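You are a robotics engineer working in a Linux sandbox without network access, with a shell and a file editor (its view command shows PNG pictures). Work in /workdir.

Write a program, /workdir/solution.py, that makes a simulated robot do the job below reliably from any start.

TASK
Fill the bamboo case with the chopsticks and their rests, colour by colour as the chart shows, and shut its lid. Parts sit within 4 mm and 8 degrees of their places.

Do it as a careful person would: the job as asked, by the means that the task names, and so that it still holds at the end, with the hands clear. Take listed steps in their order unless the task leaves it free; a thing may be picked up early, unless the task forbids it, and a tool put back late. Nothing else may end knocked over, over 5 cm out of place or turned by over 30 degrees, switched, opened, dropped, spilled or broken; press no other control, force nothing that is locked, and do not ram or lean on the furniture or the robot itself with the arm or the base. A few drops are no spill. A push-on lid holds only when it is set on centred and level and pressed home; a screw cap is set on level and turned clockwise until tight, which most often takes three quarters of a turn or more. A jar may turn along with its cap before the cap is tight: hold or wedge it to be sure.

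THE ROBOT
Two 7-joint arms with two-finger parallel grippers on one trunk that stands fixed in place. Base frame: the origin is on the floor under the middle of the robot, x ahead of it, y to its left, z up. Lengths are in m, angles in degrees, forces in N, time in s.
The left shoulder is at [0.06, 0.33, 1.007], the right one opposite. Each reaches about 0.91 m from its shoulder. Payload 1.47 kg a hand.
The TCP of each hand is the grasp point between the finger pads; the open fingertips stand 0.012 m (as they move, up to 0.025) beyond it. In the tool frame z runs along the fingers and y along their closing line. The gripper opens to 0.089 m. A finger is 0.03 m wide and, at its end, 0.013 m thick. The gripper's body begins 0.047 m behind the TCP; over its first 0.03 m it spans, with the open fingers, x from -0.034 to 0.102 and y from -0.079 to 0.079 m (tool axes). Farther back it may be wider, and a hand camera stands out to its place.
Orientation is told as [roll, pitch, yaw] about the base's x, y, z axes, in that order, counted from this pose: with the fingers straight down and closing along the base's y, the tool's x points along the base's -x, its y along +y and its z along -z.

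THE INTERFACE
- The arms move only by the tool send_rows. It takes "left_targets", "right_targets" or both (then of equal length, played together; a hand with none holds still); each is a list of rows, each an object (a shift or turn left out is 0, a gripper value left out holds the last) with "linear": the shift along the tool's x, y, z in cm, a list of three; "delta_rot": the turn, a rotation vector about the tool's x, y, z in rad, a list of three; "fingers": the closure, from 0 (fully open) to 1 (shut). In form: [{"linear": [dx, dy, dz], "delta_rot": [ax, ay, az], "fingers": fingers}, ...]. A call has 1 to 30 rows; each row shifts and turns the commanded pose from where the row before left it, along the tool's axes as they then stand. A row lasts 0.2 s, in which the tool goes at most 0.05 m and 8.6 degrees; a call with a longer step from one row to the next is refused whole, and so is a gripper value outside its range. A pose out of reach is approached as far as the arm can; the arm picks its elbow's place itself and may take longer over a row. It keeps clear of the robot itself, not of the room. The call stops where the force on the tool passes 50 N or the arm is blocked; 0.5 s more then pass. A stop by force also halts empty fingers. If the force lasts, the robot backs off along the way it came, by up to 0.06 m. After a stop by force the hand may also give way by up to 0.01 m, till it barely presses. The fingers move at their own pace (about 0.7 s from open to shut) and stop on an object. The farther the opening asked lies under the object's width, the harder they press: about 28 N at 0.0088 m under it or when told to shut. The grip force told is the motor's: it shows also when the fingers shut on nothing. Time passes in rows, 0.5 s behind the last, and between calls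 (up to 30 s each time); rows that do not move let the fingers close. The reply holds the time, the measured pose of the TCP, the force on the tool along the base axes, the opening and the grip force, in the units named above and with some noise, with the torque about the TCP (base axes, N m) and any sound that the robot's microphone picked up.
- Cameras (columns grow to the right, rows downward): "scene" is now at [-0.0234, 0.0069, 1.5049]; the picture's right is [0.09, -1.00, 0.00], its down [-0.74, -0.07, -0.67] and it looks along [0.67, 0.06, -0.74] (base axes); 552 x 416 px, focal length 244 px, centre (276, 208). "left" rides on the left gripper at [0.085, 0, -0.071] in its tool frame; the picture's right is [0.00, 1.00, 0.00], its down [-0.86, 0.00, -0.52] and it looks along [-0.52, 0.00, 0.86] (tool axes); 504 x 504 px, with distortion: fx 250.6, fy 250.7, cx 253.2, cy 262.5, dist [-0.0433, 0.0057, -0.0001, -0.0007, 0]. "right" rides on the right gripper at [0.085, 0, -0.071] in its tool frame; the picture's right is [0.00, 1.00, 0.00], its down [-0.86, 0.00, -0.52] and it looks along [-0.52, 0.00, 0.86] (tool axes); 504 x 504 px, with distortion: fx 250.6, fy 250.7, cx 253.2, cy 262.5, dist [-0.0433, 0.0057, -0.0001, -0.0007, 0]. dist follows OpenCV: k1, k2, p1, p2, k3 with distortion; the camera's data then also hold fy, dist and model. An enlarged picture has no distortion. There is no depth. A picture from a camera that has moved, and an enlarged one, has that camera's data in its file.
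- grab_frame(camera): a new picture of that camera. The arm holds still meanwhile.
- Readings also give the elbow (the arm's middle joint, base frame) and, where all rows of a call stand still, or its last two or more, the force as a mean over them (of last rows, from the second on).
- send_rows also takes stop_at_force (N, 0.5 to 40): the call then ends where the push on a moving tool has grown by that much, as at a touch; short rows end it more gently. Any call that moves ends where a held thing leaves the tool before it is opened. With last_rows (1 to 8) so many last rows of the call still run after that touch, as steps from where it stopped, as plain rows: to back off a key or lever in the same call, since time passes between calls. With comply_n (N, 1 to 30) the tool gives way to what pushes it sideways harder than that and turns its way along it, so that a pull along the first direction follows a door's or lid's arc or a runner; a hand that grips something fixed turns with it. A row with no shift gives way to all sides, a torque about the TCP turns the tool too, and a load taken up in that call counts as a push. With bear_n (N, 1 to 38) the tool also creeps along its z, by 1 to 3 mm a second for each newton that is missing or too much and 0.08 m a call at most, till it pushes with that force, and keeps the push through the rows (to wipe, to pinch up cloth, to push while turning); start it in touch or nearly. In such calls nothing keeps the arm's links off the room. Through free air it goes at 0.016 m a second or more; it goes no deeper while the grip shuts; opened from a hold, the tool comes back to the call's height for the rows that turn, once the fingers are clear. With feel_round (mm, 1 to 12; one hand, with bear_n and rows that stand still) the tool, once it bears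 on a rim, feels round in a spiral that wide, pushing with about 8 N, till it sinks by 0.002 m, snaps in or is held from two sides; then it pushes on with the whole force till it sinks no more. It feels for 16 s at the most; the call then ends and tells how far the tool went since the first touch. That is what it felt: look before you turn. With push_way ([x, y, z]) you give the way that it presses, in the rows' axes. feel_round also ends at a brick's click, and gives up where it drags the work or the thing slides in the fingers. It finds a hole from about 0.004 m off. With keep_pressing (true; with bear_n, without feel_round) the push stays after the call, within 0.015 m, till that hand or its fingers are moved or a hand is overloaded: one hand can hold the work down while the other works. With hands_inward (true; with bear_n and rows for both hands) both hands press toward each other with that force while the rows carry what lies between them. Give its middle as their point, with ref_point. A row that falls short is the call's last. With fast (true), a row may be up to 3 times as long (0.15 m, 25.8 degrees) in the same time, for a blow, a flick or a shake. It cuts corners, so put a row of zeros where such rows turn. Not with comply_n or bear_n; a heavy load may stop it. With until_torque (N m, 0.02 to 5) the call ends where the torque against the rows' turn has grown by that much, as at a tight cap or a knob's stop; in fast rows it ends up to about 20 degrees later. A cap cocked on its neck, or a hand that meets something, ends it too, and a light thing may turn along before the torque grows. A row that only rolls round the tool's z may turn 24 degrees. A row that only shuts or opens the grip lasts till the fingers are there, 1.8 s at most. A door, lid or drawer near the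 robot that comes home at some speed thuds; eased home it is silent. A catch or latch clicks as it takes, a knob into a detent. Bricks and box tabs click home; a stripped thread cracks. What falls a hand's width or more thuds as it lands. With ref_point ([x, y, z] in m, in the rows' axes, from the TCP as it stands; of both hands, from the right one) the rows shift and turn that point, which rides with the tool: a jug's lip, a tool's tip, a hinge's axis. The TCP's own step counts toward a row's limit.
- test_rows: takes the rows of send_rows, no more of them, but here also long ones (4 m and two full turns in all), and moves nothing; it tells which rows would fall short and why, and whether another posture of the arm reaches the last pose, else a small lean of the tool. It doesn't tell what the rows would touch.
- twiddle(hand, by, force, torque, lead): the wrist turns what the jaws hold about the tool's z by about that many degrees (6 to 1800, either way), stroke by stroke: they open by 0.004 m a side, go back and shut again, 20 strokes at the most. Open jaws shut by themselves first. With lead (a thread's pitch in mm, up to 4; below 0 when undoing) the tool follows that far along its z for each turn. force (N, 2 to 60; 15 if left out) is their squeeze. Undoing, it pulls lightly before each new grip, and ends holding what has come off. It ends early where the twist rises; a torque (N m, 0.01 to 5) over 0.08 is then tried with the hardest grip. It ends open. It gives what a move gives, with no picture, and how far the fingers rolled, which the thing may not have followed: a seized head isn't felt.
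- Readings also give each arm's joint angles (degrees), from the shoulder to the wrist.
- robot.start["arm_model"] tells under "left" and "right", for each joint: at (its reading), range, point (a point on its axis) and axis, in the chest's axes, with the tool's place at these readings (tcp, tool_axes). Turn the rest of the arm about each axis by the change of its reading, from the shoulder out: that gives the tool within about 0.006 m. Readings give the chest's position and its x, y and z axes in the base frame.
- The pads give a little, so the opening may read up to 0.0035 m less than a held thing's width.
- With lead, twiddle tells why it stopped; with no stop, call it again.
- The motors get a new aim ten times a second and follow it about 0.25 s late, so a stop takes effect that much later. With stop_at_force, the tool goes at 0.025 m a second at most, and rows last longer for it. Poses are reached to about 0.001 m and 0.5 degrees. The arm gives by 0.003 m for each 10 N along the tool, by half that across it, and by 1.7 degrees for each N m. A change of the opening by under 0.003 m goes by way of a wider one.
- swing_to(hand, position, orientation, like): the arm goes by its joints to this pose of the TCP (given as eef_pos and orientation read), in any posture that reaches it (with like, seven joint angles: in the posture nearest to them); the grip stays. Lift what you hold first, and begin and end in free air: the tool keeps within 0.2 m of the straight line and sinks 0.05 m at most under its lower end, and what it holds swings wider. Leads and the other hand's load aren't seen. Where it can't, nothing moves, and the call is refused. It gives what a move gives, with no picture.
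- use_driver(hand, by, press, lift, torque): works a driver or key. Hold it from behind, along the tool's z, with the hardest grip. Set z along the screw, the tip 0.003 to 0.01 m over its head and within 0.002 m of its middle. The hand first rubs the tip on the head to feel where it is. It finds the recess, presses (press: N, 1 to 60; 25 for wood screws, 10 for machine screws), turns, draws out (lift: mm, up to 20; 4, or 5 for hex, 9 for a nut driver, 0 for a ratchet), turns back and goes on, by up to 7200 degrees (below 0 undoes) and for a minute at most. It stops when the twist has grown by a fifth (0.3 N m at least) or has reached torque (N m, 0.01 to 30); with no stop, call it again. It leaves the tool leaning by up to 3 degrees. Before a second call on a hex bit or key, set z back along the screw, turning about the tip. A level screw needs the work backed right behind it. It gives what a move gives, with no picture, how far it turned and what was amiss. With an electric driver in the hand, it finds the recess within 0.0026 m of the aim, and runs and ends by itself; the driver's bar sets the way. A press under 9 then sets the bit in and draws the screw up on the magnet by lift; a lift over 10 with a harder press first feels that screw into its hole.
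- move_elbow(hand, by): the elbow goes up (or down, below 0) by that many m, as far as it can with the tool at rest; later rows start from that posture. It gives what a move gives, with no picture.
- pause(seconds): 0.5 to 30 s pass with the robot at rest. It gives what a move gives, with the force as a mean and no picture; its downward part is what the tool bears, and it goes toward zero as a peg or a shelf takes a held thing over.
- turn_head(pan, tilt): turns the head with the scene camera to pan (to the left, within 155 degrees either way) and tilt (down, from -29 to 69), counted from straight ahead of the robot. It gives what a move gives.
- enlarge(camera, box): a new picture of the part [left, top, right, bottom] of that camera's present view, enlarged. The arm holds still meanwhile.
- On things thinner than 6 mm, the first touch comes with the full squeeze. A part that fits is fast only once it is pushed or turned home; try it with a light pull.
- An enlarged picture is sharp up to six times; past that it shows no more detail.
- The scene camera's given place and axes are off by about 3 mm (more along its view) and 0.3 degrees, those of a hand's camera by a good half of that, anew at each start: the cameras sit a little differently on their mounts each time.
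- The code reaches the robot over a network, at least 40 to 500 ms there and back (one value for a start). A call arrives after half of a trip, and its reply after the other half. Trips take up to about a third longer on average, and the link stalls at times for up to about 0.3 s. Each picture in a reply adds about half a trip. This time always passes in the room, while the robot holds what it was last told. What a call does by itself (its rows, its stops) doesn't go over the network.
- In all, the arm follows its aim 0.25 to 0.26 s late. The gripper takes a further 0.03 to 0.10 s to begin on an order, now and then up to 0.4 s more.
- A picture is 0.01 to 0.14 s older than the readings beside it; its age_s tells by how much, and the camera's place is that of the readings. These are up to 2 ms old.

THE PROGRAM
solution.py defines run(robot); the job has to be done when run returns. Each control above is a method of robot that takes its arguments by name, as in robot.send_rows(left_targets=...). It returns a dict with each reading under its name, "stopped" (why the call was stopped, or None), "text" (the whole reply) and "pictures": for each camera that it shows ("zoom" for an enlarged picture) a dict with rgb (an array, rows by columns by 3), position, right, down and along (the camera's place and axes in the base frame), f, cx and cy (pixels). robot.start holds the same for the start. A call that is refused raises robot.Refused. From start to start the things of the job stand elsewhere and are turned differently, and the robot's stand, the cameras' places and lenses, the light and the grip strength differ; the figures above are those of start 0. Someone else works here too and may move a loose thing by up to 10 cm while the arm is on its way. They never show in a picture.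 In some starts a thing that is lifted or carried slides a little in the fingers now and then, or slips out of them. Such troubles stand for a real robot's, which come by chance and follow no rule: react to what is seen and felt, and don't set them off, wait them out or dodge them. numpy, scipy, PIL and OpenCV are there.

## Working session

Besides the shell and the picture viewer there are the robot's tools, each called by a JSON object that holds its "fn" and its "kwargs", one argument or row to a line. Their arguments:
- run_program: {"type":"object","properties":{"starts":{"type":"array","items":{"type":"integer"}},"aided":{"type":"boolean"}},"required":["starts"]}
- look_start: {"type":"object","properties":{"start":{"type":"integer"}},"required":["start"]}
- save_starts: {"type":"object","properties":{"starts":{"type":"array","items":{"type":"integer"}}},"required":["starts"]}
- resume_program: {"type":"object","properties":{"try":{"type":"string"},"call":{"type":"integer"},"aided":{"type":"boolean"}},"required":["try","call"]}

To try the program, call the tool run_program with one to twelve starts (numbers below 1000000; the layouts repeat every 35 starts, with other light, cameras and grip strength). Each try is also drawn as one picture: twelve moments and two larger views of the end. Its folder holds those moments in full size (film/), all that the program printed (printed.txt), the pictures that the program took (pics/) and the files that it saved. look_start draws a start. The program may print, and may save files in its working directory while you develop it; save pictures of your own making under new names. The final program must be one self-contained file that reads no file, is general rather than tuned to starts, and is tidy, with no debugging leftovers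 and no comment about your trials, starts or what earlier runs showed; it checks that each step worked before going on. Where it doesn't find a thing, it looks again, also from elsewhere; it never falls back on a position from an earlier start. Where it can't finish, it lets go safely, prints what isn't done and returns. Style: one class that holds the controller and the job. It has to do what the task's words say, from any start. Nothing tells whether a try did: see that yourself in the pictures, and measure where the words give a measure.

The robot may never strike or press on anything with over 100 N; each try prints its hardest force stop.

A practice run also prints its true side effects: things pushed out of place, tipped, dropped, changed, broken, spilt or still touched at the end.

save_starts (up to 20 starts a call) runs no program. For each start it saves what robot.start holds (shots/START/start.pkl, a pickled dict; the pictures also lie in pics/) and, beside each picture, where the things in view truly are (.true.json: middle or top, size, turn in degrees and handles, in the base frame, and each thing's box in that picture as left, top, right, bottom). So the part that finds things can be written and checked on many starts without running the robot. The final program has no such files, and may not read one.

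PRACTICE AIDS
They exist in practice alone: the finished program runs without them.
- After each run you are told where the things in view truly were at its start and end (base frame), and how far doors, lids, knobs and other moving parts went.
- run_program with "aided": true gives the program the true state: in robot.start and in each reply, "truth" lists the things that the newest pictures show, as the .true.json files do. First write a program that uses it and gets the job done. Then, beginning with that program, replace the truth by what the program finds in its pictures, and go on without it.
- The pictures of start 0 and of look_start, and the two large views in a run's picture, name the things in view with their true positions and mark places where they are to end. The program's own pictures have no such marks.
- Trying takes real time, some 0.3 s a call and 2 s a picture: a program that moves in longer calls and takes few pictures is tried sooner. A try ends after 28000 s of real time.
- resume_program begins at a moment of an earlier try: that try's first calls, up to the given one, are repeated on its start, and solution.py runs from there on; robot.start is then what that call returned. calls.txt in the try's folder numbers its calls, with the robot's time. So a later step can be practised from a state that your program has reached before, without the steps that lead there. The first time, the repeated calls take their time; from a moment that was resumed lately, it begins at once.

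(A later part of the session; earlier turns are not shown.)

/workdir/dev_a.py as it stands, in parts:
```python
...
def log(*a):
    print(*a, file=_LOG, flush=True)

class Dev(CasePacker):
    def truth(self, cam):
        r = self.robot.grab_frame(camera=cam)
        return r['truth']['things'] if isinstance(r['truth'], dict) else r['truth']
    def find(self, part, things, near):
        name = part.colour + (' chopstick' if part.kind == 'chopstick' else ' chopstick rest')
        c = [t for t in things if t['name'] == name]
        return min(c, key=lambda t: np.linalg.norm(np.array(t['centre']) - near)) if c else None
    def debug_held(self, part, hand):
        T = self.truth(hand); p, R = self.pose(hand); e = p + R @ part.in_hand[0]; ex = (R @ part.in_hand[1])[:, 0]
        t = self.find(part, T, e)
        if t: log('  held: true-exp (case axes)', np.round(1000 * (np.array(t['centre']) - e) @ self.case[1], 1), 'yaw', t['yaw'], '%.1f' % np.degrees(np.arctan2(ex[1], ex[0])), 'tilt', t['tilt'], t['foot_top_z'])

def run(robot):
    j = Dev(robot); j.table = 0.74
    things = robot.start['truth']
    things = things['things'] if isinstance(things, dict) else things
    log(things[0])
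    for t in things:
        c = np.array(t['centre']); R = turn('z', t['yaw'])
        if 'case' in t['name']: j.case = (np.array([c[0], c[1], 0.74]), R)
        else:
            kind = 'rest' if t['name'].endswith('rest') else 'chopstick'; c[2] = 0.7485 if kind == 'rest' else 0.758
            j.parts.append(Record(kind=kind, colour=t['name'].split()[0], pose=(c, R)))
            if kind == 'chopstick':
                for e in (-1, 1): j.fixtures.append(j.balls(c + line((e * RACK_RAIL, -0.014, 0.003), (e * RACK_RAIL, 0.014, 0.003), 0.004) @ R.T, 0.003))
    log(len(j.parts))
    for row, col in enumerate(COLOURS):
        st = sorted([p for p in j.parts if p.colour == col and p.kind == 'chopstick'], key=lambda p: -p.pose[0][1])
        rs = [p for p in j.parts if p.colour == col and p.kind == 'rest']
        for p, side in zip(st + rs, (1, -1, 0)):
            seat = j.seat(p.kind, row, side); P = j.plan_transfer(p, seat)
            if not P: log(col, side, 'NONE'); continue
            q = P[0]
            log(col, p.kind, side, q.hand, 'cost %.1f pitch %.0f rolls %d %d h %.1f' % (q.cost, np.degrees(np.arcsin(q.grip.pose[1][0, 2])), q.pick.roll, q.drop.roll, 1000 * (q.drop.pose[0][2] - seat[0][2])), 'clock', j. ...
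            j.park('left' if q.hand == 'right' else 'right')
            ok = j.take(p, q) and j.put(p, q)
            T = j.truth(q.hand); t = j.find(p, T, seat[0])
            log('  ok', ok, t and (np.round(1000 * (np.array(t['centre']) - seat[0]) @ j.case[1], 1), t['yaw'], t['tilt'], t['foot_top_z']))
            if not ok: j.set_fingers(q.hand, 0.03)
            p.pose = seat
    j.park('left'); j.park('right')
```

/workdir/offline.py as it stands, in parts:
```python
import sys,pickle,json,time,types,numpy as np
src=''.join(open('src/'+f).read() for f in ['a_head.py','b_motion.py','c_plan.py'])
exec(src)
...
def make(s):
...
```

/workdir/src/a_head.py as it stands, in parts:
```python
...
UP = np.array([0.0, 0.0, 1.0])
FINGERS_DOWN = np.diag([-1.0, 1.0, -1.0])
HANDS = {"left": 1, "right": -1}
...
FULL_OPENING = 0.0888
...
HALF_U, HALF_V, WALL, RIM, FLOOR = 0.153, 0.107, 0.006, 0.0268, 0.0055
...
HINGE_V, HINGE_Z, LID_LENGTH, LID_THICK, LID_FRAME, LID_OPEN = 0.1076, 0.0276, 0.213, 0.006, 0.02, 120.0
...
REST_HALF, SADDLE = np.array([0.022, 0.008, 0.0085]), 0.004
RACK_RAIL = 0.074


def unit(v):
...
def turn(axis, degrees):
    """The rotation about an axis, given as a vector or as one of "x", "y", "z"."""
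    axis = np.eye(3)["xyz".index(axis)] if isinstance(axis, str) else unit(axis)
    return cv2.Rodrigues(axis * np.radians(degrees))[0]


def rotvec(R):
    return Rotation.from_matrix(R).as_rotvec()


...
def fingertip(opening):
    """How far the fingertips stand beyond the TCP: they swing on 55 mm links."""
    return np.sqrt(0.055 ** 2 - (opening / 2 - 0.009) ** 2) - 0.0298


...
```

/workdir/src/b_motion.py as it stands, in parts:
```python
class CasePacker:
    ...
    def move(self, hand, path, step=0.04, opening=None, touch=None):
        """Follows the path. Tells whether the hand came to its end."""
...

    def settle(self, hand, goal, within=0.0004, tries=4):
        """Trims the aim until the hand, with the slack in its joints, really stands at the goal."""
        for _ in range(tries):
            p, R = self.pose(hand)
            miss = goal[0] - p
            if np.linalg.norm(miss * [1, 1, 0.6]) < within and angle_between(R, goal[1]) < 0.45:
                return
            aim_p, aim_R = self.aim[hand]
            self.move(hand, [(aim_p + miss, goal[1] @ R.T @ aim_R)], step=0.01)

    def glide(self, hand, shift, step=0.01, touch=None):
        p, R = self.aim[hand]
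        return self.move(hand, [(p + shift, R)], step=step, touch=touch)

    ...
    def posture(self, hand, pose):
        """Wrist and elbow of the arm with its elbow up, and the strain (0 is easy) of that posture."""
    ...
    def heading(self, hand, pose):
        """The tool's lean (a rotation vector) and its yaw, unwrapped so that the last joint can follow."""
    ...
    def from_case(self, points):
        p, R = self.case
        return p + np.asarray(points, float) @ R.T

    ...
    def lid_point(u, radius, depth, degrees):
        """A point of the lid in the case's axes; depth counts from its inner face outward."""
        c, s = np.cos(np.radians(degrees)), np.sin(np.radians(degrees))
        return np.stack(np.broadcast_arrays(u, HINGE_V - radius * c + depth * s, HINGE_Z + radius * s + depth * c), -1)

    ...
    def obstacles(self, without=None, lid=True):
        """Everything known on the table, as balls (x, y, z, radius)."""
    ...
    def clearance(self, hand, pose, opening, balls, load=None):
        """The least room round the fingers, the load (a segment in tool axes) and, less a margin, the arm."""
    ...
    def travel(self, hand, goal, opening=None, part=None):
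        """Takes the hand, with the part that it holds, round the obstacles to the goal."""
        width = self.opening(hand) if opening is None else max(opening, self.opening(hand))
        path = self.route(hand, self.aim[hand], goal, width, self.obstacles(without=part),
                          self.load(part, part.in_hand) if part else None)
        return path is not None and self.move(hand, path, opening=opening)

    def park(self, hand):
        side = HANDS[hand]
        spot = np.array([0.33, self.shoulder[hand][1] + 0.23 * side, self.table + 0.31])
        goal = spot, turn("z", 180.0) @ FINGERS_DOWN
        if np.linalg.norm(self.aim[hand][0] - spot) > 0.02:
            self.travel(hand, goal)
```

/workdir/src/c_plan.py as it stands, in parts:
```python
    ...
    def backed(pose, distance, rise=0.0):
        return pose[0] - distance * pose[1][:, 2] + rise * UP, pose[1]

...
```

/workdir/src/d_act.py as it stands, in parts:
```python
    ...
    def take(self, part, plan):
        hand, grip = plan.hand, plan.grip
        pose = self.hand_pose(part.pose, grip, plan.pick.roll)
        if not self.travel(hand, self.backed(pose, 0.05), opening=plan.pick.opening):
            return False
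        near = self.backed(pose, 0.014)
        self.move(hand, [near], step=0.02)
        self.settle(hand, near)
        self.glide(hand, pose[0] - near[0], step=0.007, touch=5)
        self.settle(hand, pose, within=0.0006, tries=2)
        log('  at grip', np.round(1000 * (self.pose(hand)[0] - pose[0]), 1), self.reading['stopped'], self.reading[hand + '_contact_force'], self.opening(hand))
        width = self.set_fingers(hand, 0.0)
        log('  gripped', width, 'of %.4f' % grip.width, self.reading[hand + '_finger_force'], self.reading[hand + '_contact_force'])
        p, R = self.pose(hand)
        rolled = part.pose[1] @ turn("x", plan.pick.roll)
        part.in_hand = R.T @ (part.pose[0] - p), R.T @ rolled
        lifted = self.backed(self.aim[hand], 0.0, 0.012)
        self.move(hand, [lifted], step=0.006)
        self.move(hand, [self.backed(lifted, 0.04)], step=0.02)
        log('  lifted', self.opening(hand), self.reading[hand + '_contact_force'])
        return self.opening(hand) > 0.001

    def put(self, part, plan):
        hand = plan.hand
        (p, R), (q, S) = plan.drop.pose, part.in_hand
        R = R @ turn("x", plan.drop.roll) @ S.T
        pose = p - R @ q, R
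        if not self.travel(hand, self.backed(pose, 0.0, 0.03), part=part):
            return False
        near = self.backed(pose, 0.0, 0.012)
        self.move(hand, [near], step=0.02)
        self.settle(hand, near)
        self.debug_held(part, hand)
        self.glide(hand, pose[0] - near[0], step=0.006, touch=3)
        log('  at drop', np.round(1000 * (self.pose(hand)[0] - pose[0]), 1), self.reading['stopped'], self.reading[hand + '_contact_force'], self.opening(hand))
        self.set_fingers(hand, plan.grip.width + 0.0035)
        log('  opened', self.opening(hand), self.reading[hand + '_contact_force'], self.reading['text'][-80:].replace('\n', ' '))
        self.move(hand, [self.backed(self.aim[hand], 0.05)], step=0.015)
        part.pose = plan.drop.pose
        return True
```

```bash
cd /workdir; cat runs/012_start3/log.txt | cut -c1-190
```

```text
{'name': 'bamboo case', 'centre': [0.595, 0.133, 0.753], 'size': [0.306, 0.214, 0.027], 'yaw': -90.0, 'tilt': 0, 'foot_top_z': [0.74, 0.767]}
15
red chopstick 1 left cost 1.2 pitch 0 rolls 0 14 h 1.0 clock 0.0
  at grip [-0.3  0.1 -0.3] None [0.6, -0.2, 0.9] 0.0155
  gripped 0.0059 of 0.0060 27.2 [-0.4, 0.0, 0.1]
  lifted 0.0002 [0.0, -0.1, 0.3]
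  ok False (array([236.5,  21. ,   0. ]), 180.0, 0, [0.754, 0.761])
red chopstick -1 right cost 2.6 pitch 0 rolls 0 28 h 2.5 clock 22.3
  ok False (array([236.5,  37. ,   0. ]), 180.0, 0, [0.754, 0.761])
red rest 0 left cost 6.8 pitch 0 rolls 0 8 h 1.1 clock 32.1
  at grip [ 0.1  0.  -0.4] None [0.2, 0.0, 0.5] 0.0263
  gripped 0.016 of 0.0160 28.2 [0.0, -0.5, 0.3]
  lifted 0.016 [-1.0, -0.5, -1.1]
  held: true-exp (case axes) [-0.5  0.8  0.5] yaw -90.0 -90.3 tilt 8 [0.758, 0.777]
  at drop [-0.3 -0.1  0.8] None [-0.8, -0.7, 1.6] 0.016
  opened 0.019 [-0.4, -0.2, -0.3] [[1.0, 0.0, 0.0], [0.0, 1.0, 0.0], [0.0, 0.0, 1.0]] head pan, tilt: [13.7, 51.4]
  ok True (array([-0.2,  1. , -1. ]), -90.0, 0, [0.745, 0.762])
yellow chopstick 1 left cost 0.5 pitch 0 rolls 0 0 h 1.0 clock 63.9
  at grip [ 0.2 -0.8  0.1] None [0.2, 0.1, 0.0] 0.0166
  gripped 0.0062 of 0.0060 27.4 [-0.3, 0.0, -0.7]
  lifted 0.0062 [-1.1, -0.3, 0.5]
  held: true-exp (case axes) [-0.1 -0.9 -0.5] yaw -90.0 -89.9 tilt 0 [0.767, 0.775]
  at drop [ 0.4 -1.  -0.4] None [2.3, 0.1, 1.8] 0.0062
  opened 0.01 [0.8, -0.4, 0.1] [[1.0, 0.0, 0.0], [0.0, 1.0, 0.0], [0.0, 0.0, 1.0]] head pan, tilt: [13.7, 51.4]
  ok True (array([ 1.5, -0. ,  0. ]), -90.0, 0, [0.754, 0.761])
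yellow chopstick -1 right cost 2.6 pitch 0 rolls 0 28 h 2.5 clock 95.4
  ok False (array([ 1.5, 16. ,  0. ]), -90.0, 0, [0.754, 0.761])
yellow rest 0 left cost 0.0 pitch 0 rolls 0 0 h 0.0 clock 105.2
  at grip [ 0.5 -0.4  0.2] None [-0.6, 0.6, 0.1] 0.0259
  gripped 0.016 of 0.0160 27.9 [-0.4, -0.6, -0.3]
  lifted 0.016 [-0.6, -0.4, -0.5]
  held: true-exp (case axes) [0.  0.5 0.3] yaw -90.0 -89.6 tilt 1 [0.757, 0.774]
  at drop [ 0.1 -1.   1.2] None [0.2, -0.2, -1.2] 0.016
  opened 0.0191 [-0.2, 0.3, 0.7] [[1.0, 0.0, 0.0], [0.0, 1.0, 0.0], [0.0, 0.0, 1.0]] head pan, tilt: [13.7, 51.4]
  ok True (array([ 0.8, -0. , -1. ]), -90.0, 0, [0.745, 0.762])
green chopstick 1 left cost 0.5 pitch 0 rolls 0 0 h 1.0 clock 132.6
  at grip [0.4 0.4 0.3] None [-0.5, 0.5, 0.0] 0.0164
  gripped 0.0062 of 0.0060 27.5 [-0.7, -0.6, -0.2]
  lifted 0.0062 [0.8, -0.3, -0.7]
  held: true-exp (case axes) [ 0.4  0.2 -0.2] yaw -90.0 -89.7 tilt 0 [0.767, 0.775]
  at drop [0.2 0.8 1.2] stopped in row 4 (left hand): the force on the tool changed by as much as was asked; the commanded pose now lies on the row's line, as far along as the tool got [0.5,
  opened 0.01 [-0.1, 0.2, 0.6] [[1.0, 0.0, 0.0], [0.0, 1.0, 0.0], [0.0, 0.0, 1.0]] head pan, tilt: [13.7, 51.4]
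  ok True (array([-0.5,  1. ,  3. ]), -90.0, 2, [0.753, 0.768])
green chopstick -1 right cost 2.7 pitch 0 rolls 0 28 h 2.5 clock 162.2
  ok False (array([-0.5, 17. ,  3. ]), -90.0, 2, [0.753, 0.768])
green rest 0 left cost 0.0 pitch 0 rolls 0 0 h 0.0 clock 173.0
  at grip [ 0.  -0.1  0.7] None [0.6, 0.9, -1.3] 0.026
  gripped 0.0161 of 0.0160 27.3 [0.2, 0.6, 0.4]
  lifted 0.0161 [0.1, 0.0, 0.1]
  held: true-exp (case axes) [ 0.3 -1.6 -1.1] yaw -90.0 -90.2 tilt 0 [0.756, 0.774]
  at drop [-0.1  0.3  0.8] stopped in row 4 (left hand): the force on the tool changed by as much as was asked; the commanded pose now lies on the row's line, as far along as the tool got [1
  opened 0.0191 [0.4, 0.2, -0.3] [[1.0, 0.0, 0.0], [0.0, 1.0, 0.0], [0.0, 0.0, 1.0]] head pan, tilt: [13.7, 51.4]
  ok True (array([-0.2, -1. , -1. ]), -90.0, 0, [0.745, 0.762])
blue chopstick 1 left cost 0.5 pitch 0 rolls 0 0 h 1.0 clock 208.9
  at grip [ 0.3  0.2 -0.4] None [-0.3, -0.2, 0.5] 0.0161
  gripped 0.0061 of 0.0060 26.7 [-0.1, -0.6, 0.2]
  lifted 0.0061 [0.1, 0.5, 0.7]
  held: true-exp (case axes) [ 0.3 -0.1  0. ] yaw -90.0 -89.9 tilt 0 [0.767, 0.775]
  at drop [-0.4 -0.9 -0.5] None [0.2, -0.1, 0.0] 0.0061
  opened 0.0101 [-0.6, 0.3, 0.7] [[1.0, 0.0, 0.0], [0.0, 1.0, 0.0], [0.0, 0.0, 1.0]] head pan, tilt: [13.7, 51.4]
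  ok True (array([ 1.5, -0. ,  0. ]), -90.0, 0, [0.754, 0.761])
blue chopstick -1 right cost 2.8 pitch 0 rolls 0 21 h 4.0 clock 232.8
  ok False (array([ 1.5, 16. ,  0. ]), -90.0, 0, [0.754, 0.761])
blue rest 0 left cost 0.1 pitch 0 rolls 0 0 h 0.0 clock 244.5
  at grip [ 0.3 -0.5  0.4] None [-0.3, -0.7, -0.6] 0.0258
  gripped 0.0161 of 0.0160 28.3 [0.4, -0.4, -0.2]
  lifted 0.0161 [-0.5, -0.6, -0.3]
  held: true-exp (case axes) [ 0.3 -0.8 -0.5] yaw -90.0 -90.2 tilt 0 [0.757, 0.774]
  at drop [-0.4 -0.6 -0.3] None [-0.9, -0.6, -0.4] 0.0161
  opened 0.0192 [0.1, 0.2, -0.1] [[1.0, 0.0, 0.0], [0.0, 1.0, 0.0], [0.0, 0.0, 1.0]] head pan, tilt: [13.7, 51.4]
  ok True (array([ 0.8, -1. , -1. ]), -90.0, 0, [0.745, 0.762])
black chopstick 1 left cost 0.5 pitch 0 rolls 0 0 h 1.0 clock 273.9
  at grip [ 0.4  0.  -0.4] None [0.2, 0.1, -0.4] 0.0164
  gripped 0.0059 of 0.0060 26.9 [0.0, -0.2, 1.0]
  lifted 0.0059 [0.4, 0.1, -0.3]
  held: true-exp (case axes) [ 0.3  0.2 -0.2] yaw -90.0 -89.9 tilt 0 [0.766, 0.774]
  at drop [-0.5 -0.2  0.3] None [1.1, -0.2, 0.6] 0.0059
  opened 0.01 [0.2, 0.5, 0.4] [[1.0, 0.0, 0.0], [0.0, 1.0, 0.0], [0.0, 0.0, 1.0]] head pan, tilt: [13.7, 51.4]
  ok True (array([0.5, 0. , 0. ]), -90.0, 0, [0.754, 0.761])
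black chopstick -1 right cost 7.3 pitch 0 rolls -10 7 h 7.0 clock 303.6
  ok False (array([ 0.5, 16. ,  0. ]), -90.0, 0, [0.754, 0.761])
black rest 0 left cost 0.1 pitch 0 rolls 0 0 h 0.0 clock 316.7
  at grip [-0.1 -0.2  0.1] None [-0.2, -0.2, 0.6] 0.0262
  gripped 0.0159 of 0.0160 27.9 [0.4, -1.1, 0.2]
  lifted 0.0159 [-0.2, 0.4, -0.4]
  held: true-exp (case axes) [-0.3  0.  -1.2] yaw -90.0 -90.0 tilt 0 [0.757, 0.774]
  at drop [0.  0.6 1.1] None [-0.4, -1.8, 0.0] 0.0159
  opened 0.0191 [0.4, 0.2, 0.6] [[1.0, 0.0, 0.0], [0.0, 1.0, 0.0], [0.0, 0.0, 1.0]] head pan, tilt: [13.7, 51.4]
  ok True (array([-1.2,  0. , -1. ]), -90.0, 0, [0.745, 0.762])
```

```bash
cd /workdir; python -c "
import cv2,numpy as np
def m(fs,n):
    ims=[cv2.imread(f) for f in fs]; H=max(i.shape[0] for i in ims);W=max(i.shape[1] for i in ims)
    ims=[cv2.copyMakeBorder(i,0,H-i.shape[0],0,W-i.shape[1],0) for i in ims]
    while len(ims)%n: ims.append(ims[0]*0)
    return np.vstack([np.hstack(ims[i:i+n]) for i in range(0,len(ims),n)])
cv2.imwrite('m.png',m(['runs/004_start0/rackL.png','runs/004_start0/rackR.png','runs/006_start28/s1.png','runs/006_start28/r1.png','runs/006_start28/r3.png','runs/006_start28/r4z.png'],3))
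"; ls runs/012_start3/pics | head -50
```

```text
000_left.json
000_left.png
000_right.json
000_right.png
000_scene.json
000_scene.png
016_left.json
016_left.png
020_right.json
020_right.png
044_left.json
044_left.png
049_left.json
049_left.png
072_left.json
072_left.png
077_left.json
077_left.png
080_right.json
080_right.png
102_left.json
102_left.png
107_left.json
107_left.png
128_left.json
128_left.png
133_left.json
133_left.png
136_right.json
136_right.png
158_left.json
158_left.png
162_left.json
162_left.png
176_left.json
176_left.png
180_left.json
180_left.png
183_right.json
183_right.png
203_left.json
203_left.png
208_left.json
208_left.png
227_left.json
227_left.png
232_left.json
232_left.png
234_right.json
234_right.png
```

View /workdir/m.png

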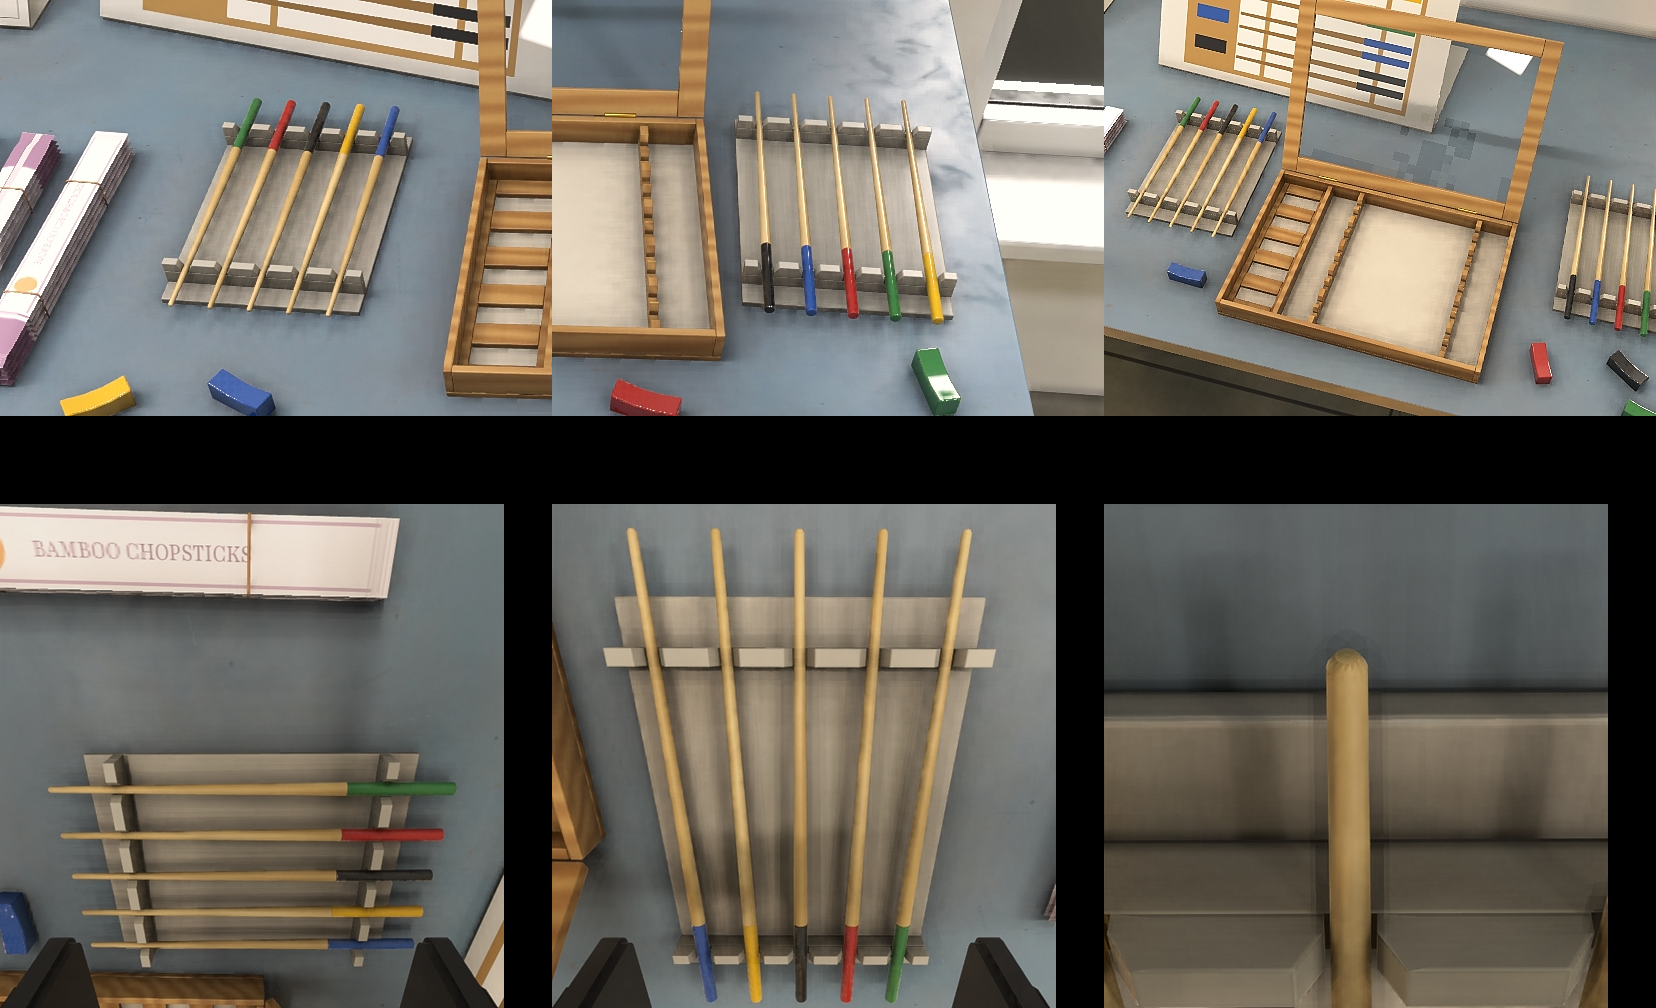

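```bash
cd /workdir; cat > mm.py <<'EOF'
import cv2,numpy as np,sys
def m(fs,n,sc=1.0):
    ims=[cv2.imread(f) if isinstance(f,str) else f for f in fs]; H=max(i.shape[0] for i in ims);W=max(i.shape[1] for i in ims)
    ims=[cv2.copyMakeBorder(i,0,H-i.shape[0],0,W-i.shape[1],0) for i in ims]
    while len(ims)%n: ims.append(ims[0]*0)
    o=np.vstack([np.hstack(ims[i:i+n]) for i in range(0,len(ims),n)])
    cv2.imwrite('/workdir/m.png',cv2.resize(o,None,fx=sc,fy=sc,interpolation=cv2.INTER_AREA) if sc!=1 else o)
if __name__=='__main__': m(sys.argv[3:],int(sys.argv[1]),float(sys.argv[2]))
EOF
cd runs/012_start3/pics; python /workdir/mm.py 3 1 044_left.png 072_left.png 128_left.png 133_left.png 158_left.png 232_left.png
```

```text
(no output)
```

View /workdir/m.png

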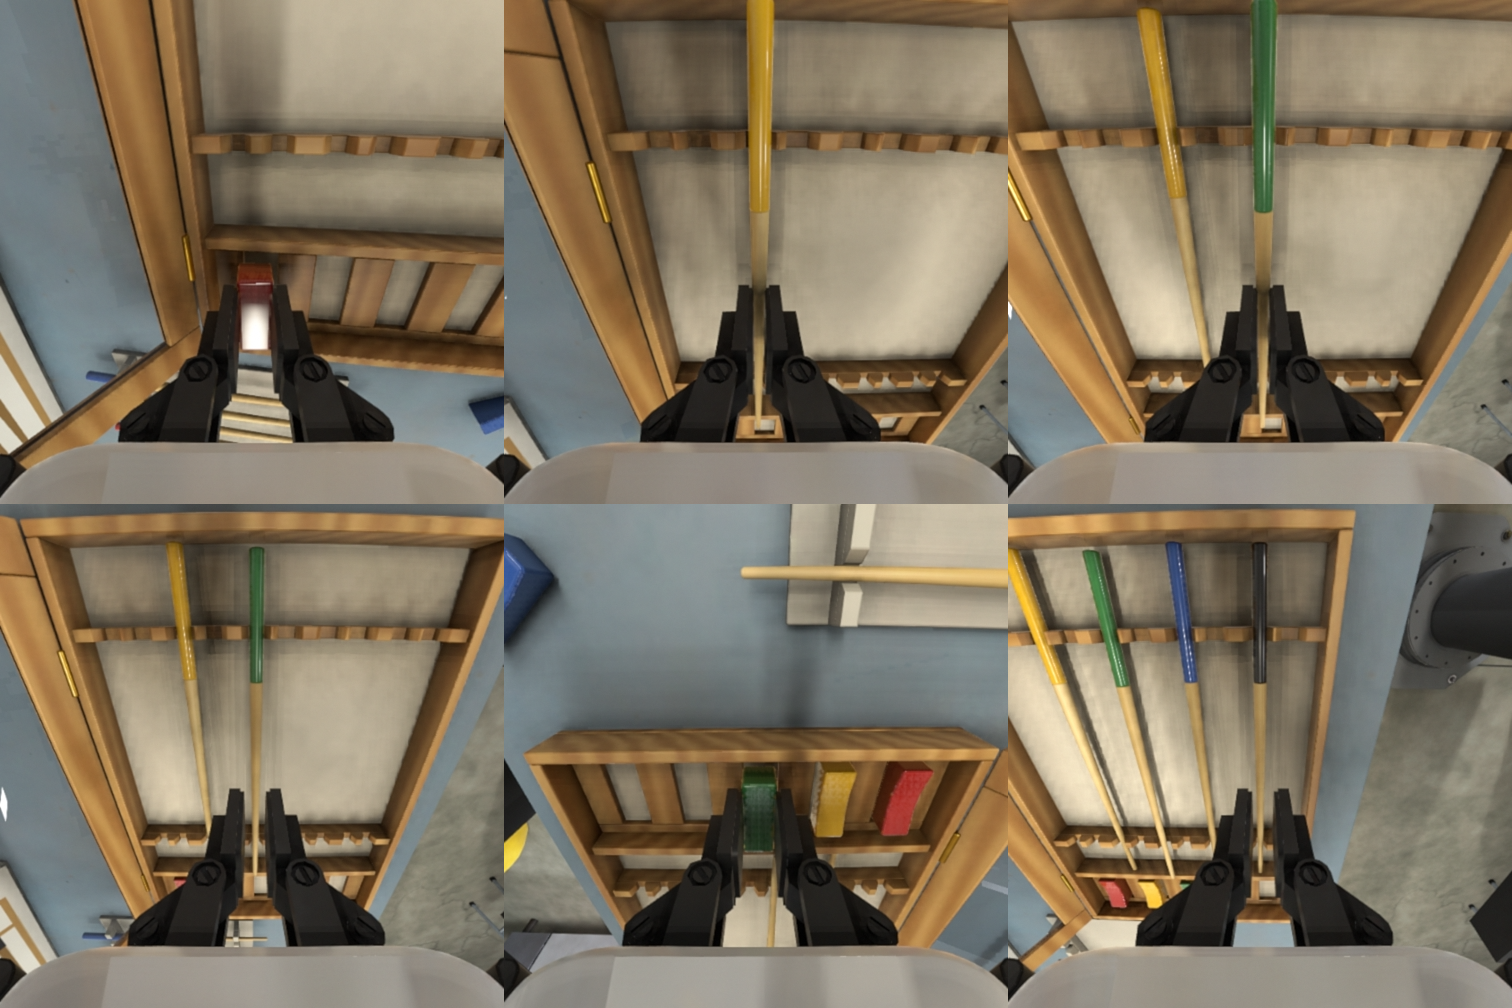

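```bash
cd /workdir; python - <<'EOF'
import re
s=open('src/b_motion.py').read()
old=s[s.index("    def settle("):s.index("    def glide(")]
new='''    def creep(self, hand, goal, way, distances, touch=None):
        """Nears the goal in stages, each making up for the slack in the joints that the last one showed."""
        shift, spin = np.zeros(3), np.eye(3)
        for distance in distances:
            station = goal[0] + distance * way
            if not self.move(hand, [(station + shift, spin @ goal[1])], step=0.012, touch=touch if distance < 0.01 else None):
                return False
            p, R = self.pose(hand)
            log('    creep', distance, np.round(1000 * (p - station), 1), np.round(np.degrees(rotvec(R @ goal[1].T)), 2), self.reading[hand + '_contact_force'])
            shift, spin = shift + station - p, goal[1] @ R.T @ spin
        return True

'''
s=s.replace(old,new)
s=s[:s.index("    def park(")]+'''    def parking(self, hand):
        spot = np.array([0.33, self.shoulder[hand][1] + 0.23 * HANDS[hand], self.table + 0.31])
        return spot, turn("z", 180.0) @ FINGERS_DOWN

    def park(self, hand):
        goal = self.parking(hand)
        if np.linalg.norm(self.aim[hand][0] - goal[0]) > 0.02:
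            self.travel(hand, goal)

    def unfold(self, hand):
        """The first move: to the side, while the last joint turns toward the middle of its range."""
        (p, R), (q, S) = self.aim[hand], self.parking(hand)
        yaw = self.heading(hand, (p, R))[1]
        joint = HANDS[hand] * self.reading[hand + "_joint angles"][6]
        start = yaw + 360 * round((joint + 180 - yaw) / 360)
        path = [(p + min(1.0, 1.5 * t) * (q - p), turn("z", t * (180 - start)) @ R) for t in np.linspace(0.04, 1, 25)]
        self.move(hand, path + [(q, S)])

'''
open('src/b_motion.py','w').write(s)
s=open('src/d_act.py').read()
s=s.replace('''        near = self.backed(pose, 0.014)
        self.move(hand, [near], step=0.02)
        self.settle(hand, near)
        self.glide(hand, pose[0] - near[0], step=0.007, touch=5)
        self.settle(hand, pose, within=0.0006, tries=2)
''','''        self.creep(hand, pose, -pose[1][:, 2], (0.024, 0.012, 0.005, 0.0), touch=5)
''')
s=s.replace('''        near = self.backed(pose, 0.0, 0.012)
        self.move(hand, [near], step=0.02)
        self.settle(hand, near)
        self.debug_held(part, hand)
        self.glide(hand, pose[0] - near[0], step=0.006, touch=3)
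''','''        self.debug_held(part, hand)
        self.creep(hand, pose, UP, (0.02, 0.012, 0.007, 0.003, 0.0), touch=3)
''').replace(", self.reading['text'][-80:].replace('\\n', ' '))",", sound(self.reading))")
open('src/d_act.py','w').write(s)
open('src/e_lid.py','w').write('''    # ------------------------------------------------------------------ the lid

    def straddle(self, way, degrees, slant, skew, reach):
        """The hand's pose and opening with a side edge of the lid loosely between its fingers."""
        origin = self.from_case(self.lid_point(way.side * HALF_U, way.radius, LID_THICK / 2, degrees))
        inward, radial, normal = (self.case[1] @ v for v in (
            [-way.side, 0, 0], turn("x", -degrees) @ [0, -1, 0], turn("x", -degrees) @ UP))
        c, s = np.cos(np.radians(slant)), np.sin(np.radians(slant))
        opening = (LID_THICK + 0.008 + reach * abs(s) / c) / c
        y, ahead = s * inward + c * normal, c * inward - s * normal
        z = np.cos(np.radians(skew)) * ahead - np.sin(np.radians(skew)) * radial
        x = np.cross(y, z)
        corner = origin + (reach + opening / 2 * abs(s)) * inward - reach * s / c / 2 * normal
        p = corner - fingertip(opening) * z - 0.0155 * np.tanh(20 * x @ ahead) * x
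        return (p, np.stack([way.facing * x, way.facing * y, z], 1)), opening

    def lid_stations(self, way):
        """Lid angle, hand pose and opening, from the open lid to just short of shut."""
        stations = []
        last = np.degrees((0.003 + LID_REACH / np.cos(np.radians(WEDGE)) / np.sin(np.radians(WEDGE))) / way.radius)
        for degrees in np.linspace(self.lid_angle, last, 30):
            t = np.clip((LID_OPEN - degrees) / 95, 0, 1)
            slant, skew = way.slant + t * (WEDGE - way.slant), way.skew + t * (way.last_skew - way.skew)
            stations.append((degrees, *self.straddle(way, degrees, slant, skew, LID_REACH)))
        return stations

    def lid_ways(self):
        balls = self.obstacles(lid=False)
        ways = []
        for hand, side, facing, radius, slant, skew, last_skew in product(
                HANDS, (-1, 1), (-1, 1), (0.18, 0.14), (0, -25, -40, -55), (0, 25, 50), (0, -30, 30)):
            way = Record(hand=hand, side=side, facing=facing, radius=radius, slant=slant, skew=skew, last_skew=last_skew)
            first = self.straddle(way, self.lid_angle, slant, skew, LID_REACH)[0]
            if self.posture(hand, first) is None:
                continue
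            stations = self.lid_stations(way)[::-3]
            arms = [self.posture(hand, pose) for _, pose, _ in stations] + [self.posture(hand, self.backed(first, 0.04))]
            if None not in arms:
                way.cost = max(arm.strain for arm in arms) + (slant / 50) ** 2 + (skew / 60) ** 2 + (last_skew / 40) ** 2 + (0.18 - radius) / 0.06
                ways.append(way)
        for way in sorted(ways, key=lambda way: way.cost):
            stations = self.lid_stations(way)
            if all(self.clearance(way.hand, pose, opening, balls) > 0.001 for _, pose, opening in stations):
                yield way, stations

    def shut_lid(self):
        for way, stations in self.lid_ways():
            hand, (_, first, opening) = way.hand, stations[0]
            log('lid', way)
            self.park("left" if hand == "right" else "right")
            if not self.travel(hand, self.backed(first, 0.045), opening=opening):
                continue
            self.move(hand, [first], step=0.01, touch=4)
            log('  in', self.reading['stopped'], self.reading[hand + '_contact_force'])
            for k in range(0, 30, 5):
                for _, pose, opening in stations[k:k + 5]:
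                    pass
                rows = []
                for _, pose, opening in stations[k:k + 5]:
                    r = self.rows(self.aim[hand], [pose], 0.03, 8.0); self.aim[hand] = pose
                    r[0]['fingers'] = float(1 - opening / FULL_OPENING); rows += r
                self.reading = self.robot.send_rows(**{hand + '_targets': rows})
                log('  arc %.0f' % stations[k + 4][0], np.round(1000 * (self.pose(hand)[0] - pose[0]), 1), self.reading['stopped'], self.reading[hand + '_contact_force'], self.opening(hand), '%.4f' % opening, sound(self.reading))
            self.robot.grab_frame(camera='scene')
            out = self.case[1] @ [way.side * np.sin(np.radians(WEDGE)), 0, -np.cos(np.radians(WEDGE))]
            for k in range(7):
                self.glide(hand, 0.002 * out, step=0.001)
                log('  out', np.round(1000 * (self.pose(hand)[0] - self.aim[hand][0]), 1), self.reading['stopped'], self.reading[hand + '_contact_force'], sound(self.reading))
            self.move(hand, [self.backed(self.aim[hand], 0.06)], step=0.02)
            log('  off', sound(self.reading))
            self.lid_angle = 0.0
            return

''')
s=open('src/a_head.py').read()
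s=s.replace("RACK_RAIL = 0.074\n","RACK_RAIL = 0.074\nLID_REACH, WEDGE = 0.009, 52.0\n")
open('src/a_head.py','w').write(s)
s=open('dev_a.py').read()
s=s.replace("class Dev(","def sound(r):\n    return [l for l in r['text'].split('\\n') if 'sound' in l.lower() or 'thud' in l.lower() or 'hear' in l.lower()]\n\nclass Dev(")
s=s.replace("    log(len(j.parts))\n","    log(len(j.parts)); j.unfold('left'); j.unfold('right'); log(j.reading['left_joint angles'], j.reading['right_joint angles'])\n")
s=s.replace("    j.park('left'); j.park('right')","    j.shut_lid(); j.park('left'); j.park('right')")
open('dev_a.py','w').write(s)
EOF
cat src/a_head.py src/b_motion.py src/c_plan.py src/d_act.py src/e_lid.py dev_a.py > solution.py
sed -i "s/'c_plan.py'\]/'c_plan.py','d_act.py','e_lid.py']/" offline.py
cat > off_lid.py <<'EOF'
from offline import *
for s in range(35):
    j=make(s); j.parts=[]; t0=time.time()
    w=next(j.lid_ways(),None)
    print(s,'%.1fs'%(time.time()-t0), w and {k:(round(v,2) if not isinstance(v,str) else v) for k,v in vars(w[0]).items()})
EOF
python off_lid.py | sed 's/np.float64//g'
```

```text
0 1.0s {'hand': 'left', 'side': -1, 'facing': 1, 'radius': 0.18, 'slant': -40, 'skew': 0, 'last_skew': 30, 'cost': (1.79)}
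1 2.2s {'hand': 'right', 'side': 1, 'facing': -1, 'radius': 0.18, 'slant': -25, 'skew': 25, 'last_skew': -30, 'cost': (1.54)}
2 2.0s {'hand': 'right', 'side': 1, 'facing': -1, 'radius': 0.18, 'slant': -25, 'skew': 25, 'last_skew': -30, 'cost': (1.18)}
3 2.5s {'hand': 'left', 'side': -1, 'facing': 1, 'radius': 0.18, 'slant': -25, 'skew': 0, 'last_skew': 30, 'cost': 0.81}
4 2.6s {'hand': 'left', 'side': -1, 'facing': 1, 'radius': 0.18, 'slant': -40, 'skew': 0, 'last_skew': 30, 'cost': (1.35)}
5 1.6s {'hand': 'left', 'side': -1, 'facing': 1, 'radius': 0.18, 'slant': 0, 'skew': 0, 'last_skew': -30, 'cost': 0.56}
6 1.0s {'hand': 'right', 'side': 1, 'facing': -1, 'radius': 0.18, 'slant': -40, 'skew': 0, 'last_skew': 30, 'cost': (1.97)}
7 2.6s {'hand': 'left', 'side': -1, 'facing': 1, 'radius': 0.18, 'slant': -25, 'skew': 0, 'last_skew': 30, 'cost': (0.84)}
8 1.2s {'hand': 'left', 'side': -1, 'facing': 1, 'radius': 0.18, 'slant': 0, 'skew': 0, 'last_skew': -30, 'cost': 0.56}
9 2.4s {'hand': 'left', 'side': -1, 'facing': 1, 'radius': 0.18, 'slant': -55, 'skew': 25, 'last_skew': 30, 'cost': 1.95}
10 2.7s {'hand': 'left', 'side': -1, 'facing': 1, 'radius': 0.18, 'slant': -40, 'skew': 0, 'last_skew': 30, 'cost': 1.2}
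11 2.6s {'hand': 'left', 'side': -1, 'facing': 1, 'radius': 0.18, 'slant': 0, 'skew': 0, 'last_skew': -30, 'cost': 0.56}
12 2.1s {'hand': 'left', 'side': -1, 'facing': 1, 'radius': 0.18, 'slant': -25, 'skew': 0, 'last_skew': 30, 'cost': 0.81}
13 2.5s {'hand': 'left', 'side': -1, 'facing': 1, 'radius': 0.18, 'slant': -25, 'skew': 0, 'last_skew': -30, 'cost': (0.96)}
14 3.0s {'hand': 'left', 'side': -1, 'facing': 1, 'radius': 0.18, 'slant': -25, 'skew': 0, 'last_skew': 30, 'cost': 0.81}
15 2.6s {'hand': 'left', 'side': -1, 'facing': 1, 'radius': 0.18, 'slant': -25, 'skew': 0, 'last_skew': 30, 'cost': (0.83)}
16 2.7s {'hand': 'left', 'side': -1, 'facing': 1, 'radius': 0.18, 'slant': 0, 'skew': 0, 'last_skew': -30, 'cost': 0.56}
17 2.7s {'hand': 'right', 'side': 1, 'facing': -1, 'radius': 0.18, 'slant': 0, 'skew': 0, 'last_skew': -30, 'cost': 0.56}
18 3.5s {'hand': 'right', 'side': 1, 'facing': -1, 'radius': 0.18, 'slant': 0, 'skew': 0, 'last_skew': -30, 'cost': 0.56}
19 2.5s {'hand': 'left', 'side': 1, 'facing': -1, 'radius': 0.18, 'slant': 0, 'skew': 0, 'last_skew': -30, 'cost': 0.56}
20 3.2s {'hand': 'left', 'side': -1, 'facing': 1, 'radius': 0.18, 'slant': -25, 'skew': 0, 'last_skew': -30, 'cost': 0.81}
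21 2.0s {'hand': 'left', 'side': -1, 'facing': 1, 'radius': 0.18, 'slant': -25, 'skew': 25, 'last_skew': -30, 'cost': 0.99}
22 2.0s {'hand': 'left', 'side': -1, 'facing': 1, 'radius': 0.18, 'slant': -25, 'skew': 0, 'last_skew': 30, 'cost': 0.81}
23 2.7s {'hand': 'left', 'side': -1, 'facing': 1, 'radius': 0.18, 'slant': -25, 'skew': 0, 'last_skew': 30, 'cost': 0.81}
24 1.7s {'hand': 'left', 'side': -1, 'facing': 1, 'radius': 0.18, 'slant': -40, 'skew': 0, 'last_skew': 30, 'cost': (1.38)}
25 1.7s {'hand': 'left', 'side': -1, 'facing': 1, 'radius': 0.18, 'slant': -55, 'skew': 25, 'last_skew': 30, 'cost': (2.44)}
26 2.2s {'hand': 'left', 'side': -1, 'facing': 1, 'radius': 0.18, 'slant': 0, 'skew': 0, 'last_skew': -30, 'cost': (0.7)}
27 1.2s {'hand': 'left', 'side': -1, 'facing': 1, 'radius': 0.18, 'slant': -40, 'skew': 0, 'last_skew': 30, 'cost': 1.2}
28 3.4s {'hand': 'right', 'side': 1, 'facing': -1, 'radius': 0.18, 'slant': 0, 'skew': 0, 'last_skew': -30, 'cost': 0.56}
29 2.1s {'hand': 'left', 'side': -1, 'facing': 1, 'radius': 0.18, 'slant': -40, 'skew': 0, 'last_skew': 30, 'cost': 1.2}
30 4.5s {'hand': 'right', 'side': 1, 'facing': -1, 'radius': 0.18, 'slant': 0, 'skew': 0, 'last_skew': -30, 'cost': 0.56}
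31 3.2s {'hand': 'right', 'side': 1, 'facing': -1, 'radius': 0.18, 'slant': 0, 'skew': 0, 'last_skew': -30, 'cost': 0.56}
32 2.7s {'hand': 'right', 'side': 1, 'facing': -1, 'radius': 0.18, 'slant': 0, 'skew': 0, 'last_skew': -30, 'cost': (0.71)}
33 2.0s {'hand': 'left', 'side': -1, 'facing': 1, 'radius': 0.18, 'slant': -25, 'skew': 0, 'last_skew': 30, 'cost': (0.93)}
34 1.3s {'hand': 'left', 'side': -1, 'facing': 1, 'radius': 0.18, 'slant': 0, 'skew': 0, 'last_skew': -30, 'cost': 0.56}
```

{"fn": "run_program", "kwargs": {
  "starts": [3],
  "aided": true
}}

```text
start 3: the program ran to its end; ended at 509 s after 284 calls; force stops 0; side effects: none; picture: runs/013_start3/film.png
truly, at the start (base frame, m): bamboo case middle [0.595, 0.133, 0.753], turned -90.0 degrees; red chopstick rest middle [0.504, -0.101, 0.748], turned -62.0 degrees; red chopstick middle [0.7, 0.433, 0.758], turned 0.0 degrees; red chopstick middle [0.7, -0.135, 0.758], turned 180.0 degrees; yellow chopstick rest middle [0.529, 0.499, 0.748], turned -113.0 degrees; yellow chopstick middle [0.7, 0.377, 0.758], turned 0.0 degrees; yellow chopstick middle [0.7, -0.191, 0.758], turned 180.0 degrees; green chopstick rest middle [0.494, -0.173, 0.748], turned 37.0 degrees; green chopstick middle [0.7, 0.461, 0.758], turned 0.0 degrees; green chopstick middle [0.7, -0.163, 0.758], turned 180.0 degrees; blue chopstick rest middle [0.49, 0.345, 0.748], turned 36.0 degrees; blue chopstick middle [0.7, 0.349, 0.758], turned 0.0 degrees; blue chopstick middle [0.7, -0.107, 0.758], turned 180.0 degrees; black chopstick rest middle [0.558, -0.129, 0.748], turned -81.0 degrees; black chopstick middle [0.7, 0.405, 0.758], turned 0.0 degrees; black chopstick middle [0.7, -0.079, 0.758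], turned 180.0 degrees
truly, at the end (base frame, m): bamboo case middle [0.595, 0.132, 0.753], turned -89.0 degrees; red chopstick rest middle [0.669, 0.25, 0.753], turned -89.0 degrees; red chopstick middle [0.679, 0.101, 0.758], turned -89.0 degrees; red chopstick middle [0.663, 0.101, 0.758], turned -89.0 degrees; yellow chopstick rest middle [0.632, 0.249, 0.753], turned -90.0 degrees; yellow chopstick middle [0.641, 0.101, 0.758], turned -90.0 degrees; yellow chopstick middle [0.698, -0.186, 0.762], turned -176.0 degrees; green chopstick rest middle [0.594, 0.25, 0.753], turned -90.0 degrees; green chopstick middle [0.603, 0.1, 0.758], turned -90.0 degrees; green chopstick middle [0.7, -0.163, 0.758], turned 180.0 degrees; blue chopstick rest middle [0.557, 0.249, 0.753], turned -90.0 degrees; blue chopstick middle [0.564, 0.101, 0.761], turned -89.0 degrees; blue chopstick middle [0.551, 0.101, 0.761], turned -90.0 degrees; black chopstick rest middle [0.517, 0.249, 0.753], turned -89.0 degrees; black chopstick middle [0.528, 0.101, 0.761], turned -90.0 degrees; black chopstick middle [0.512, 0.101, 0.761], turned -89.0 degrees
```

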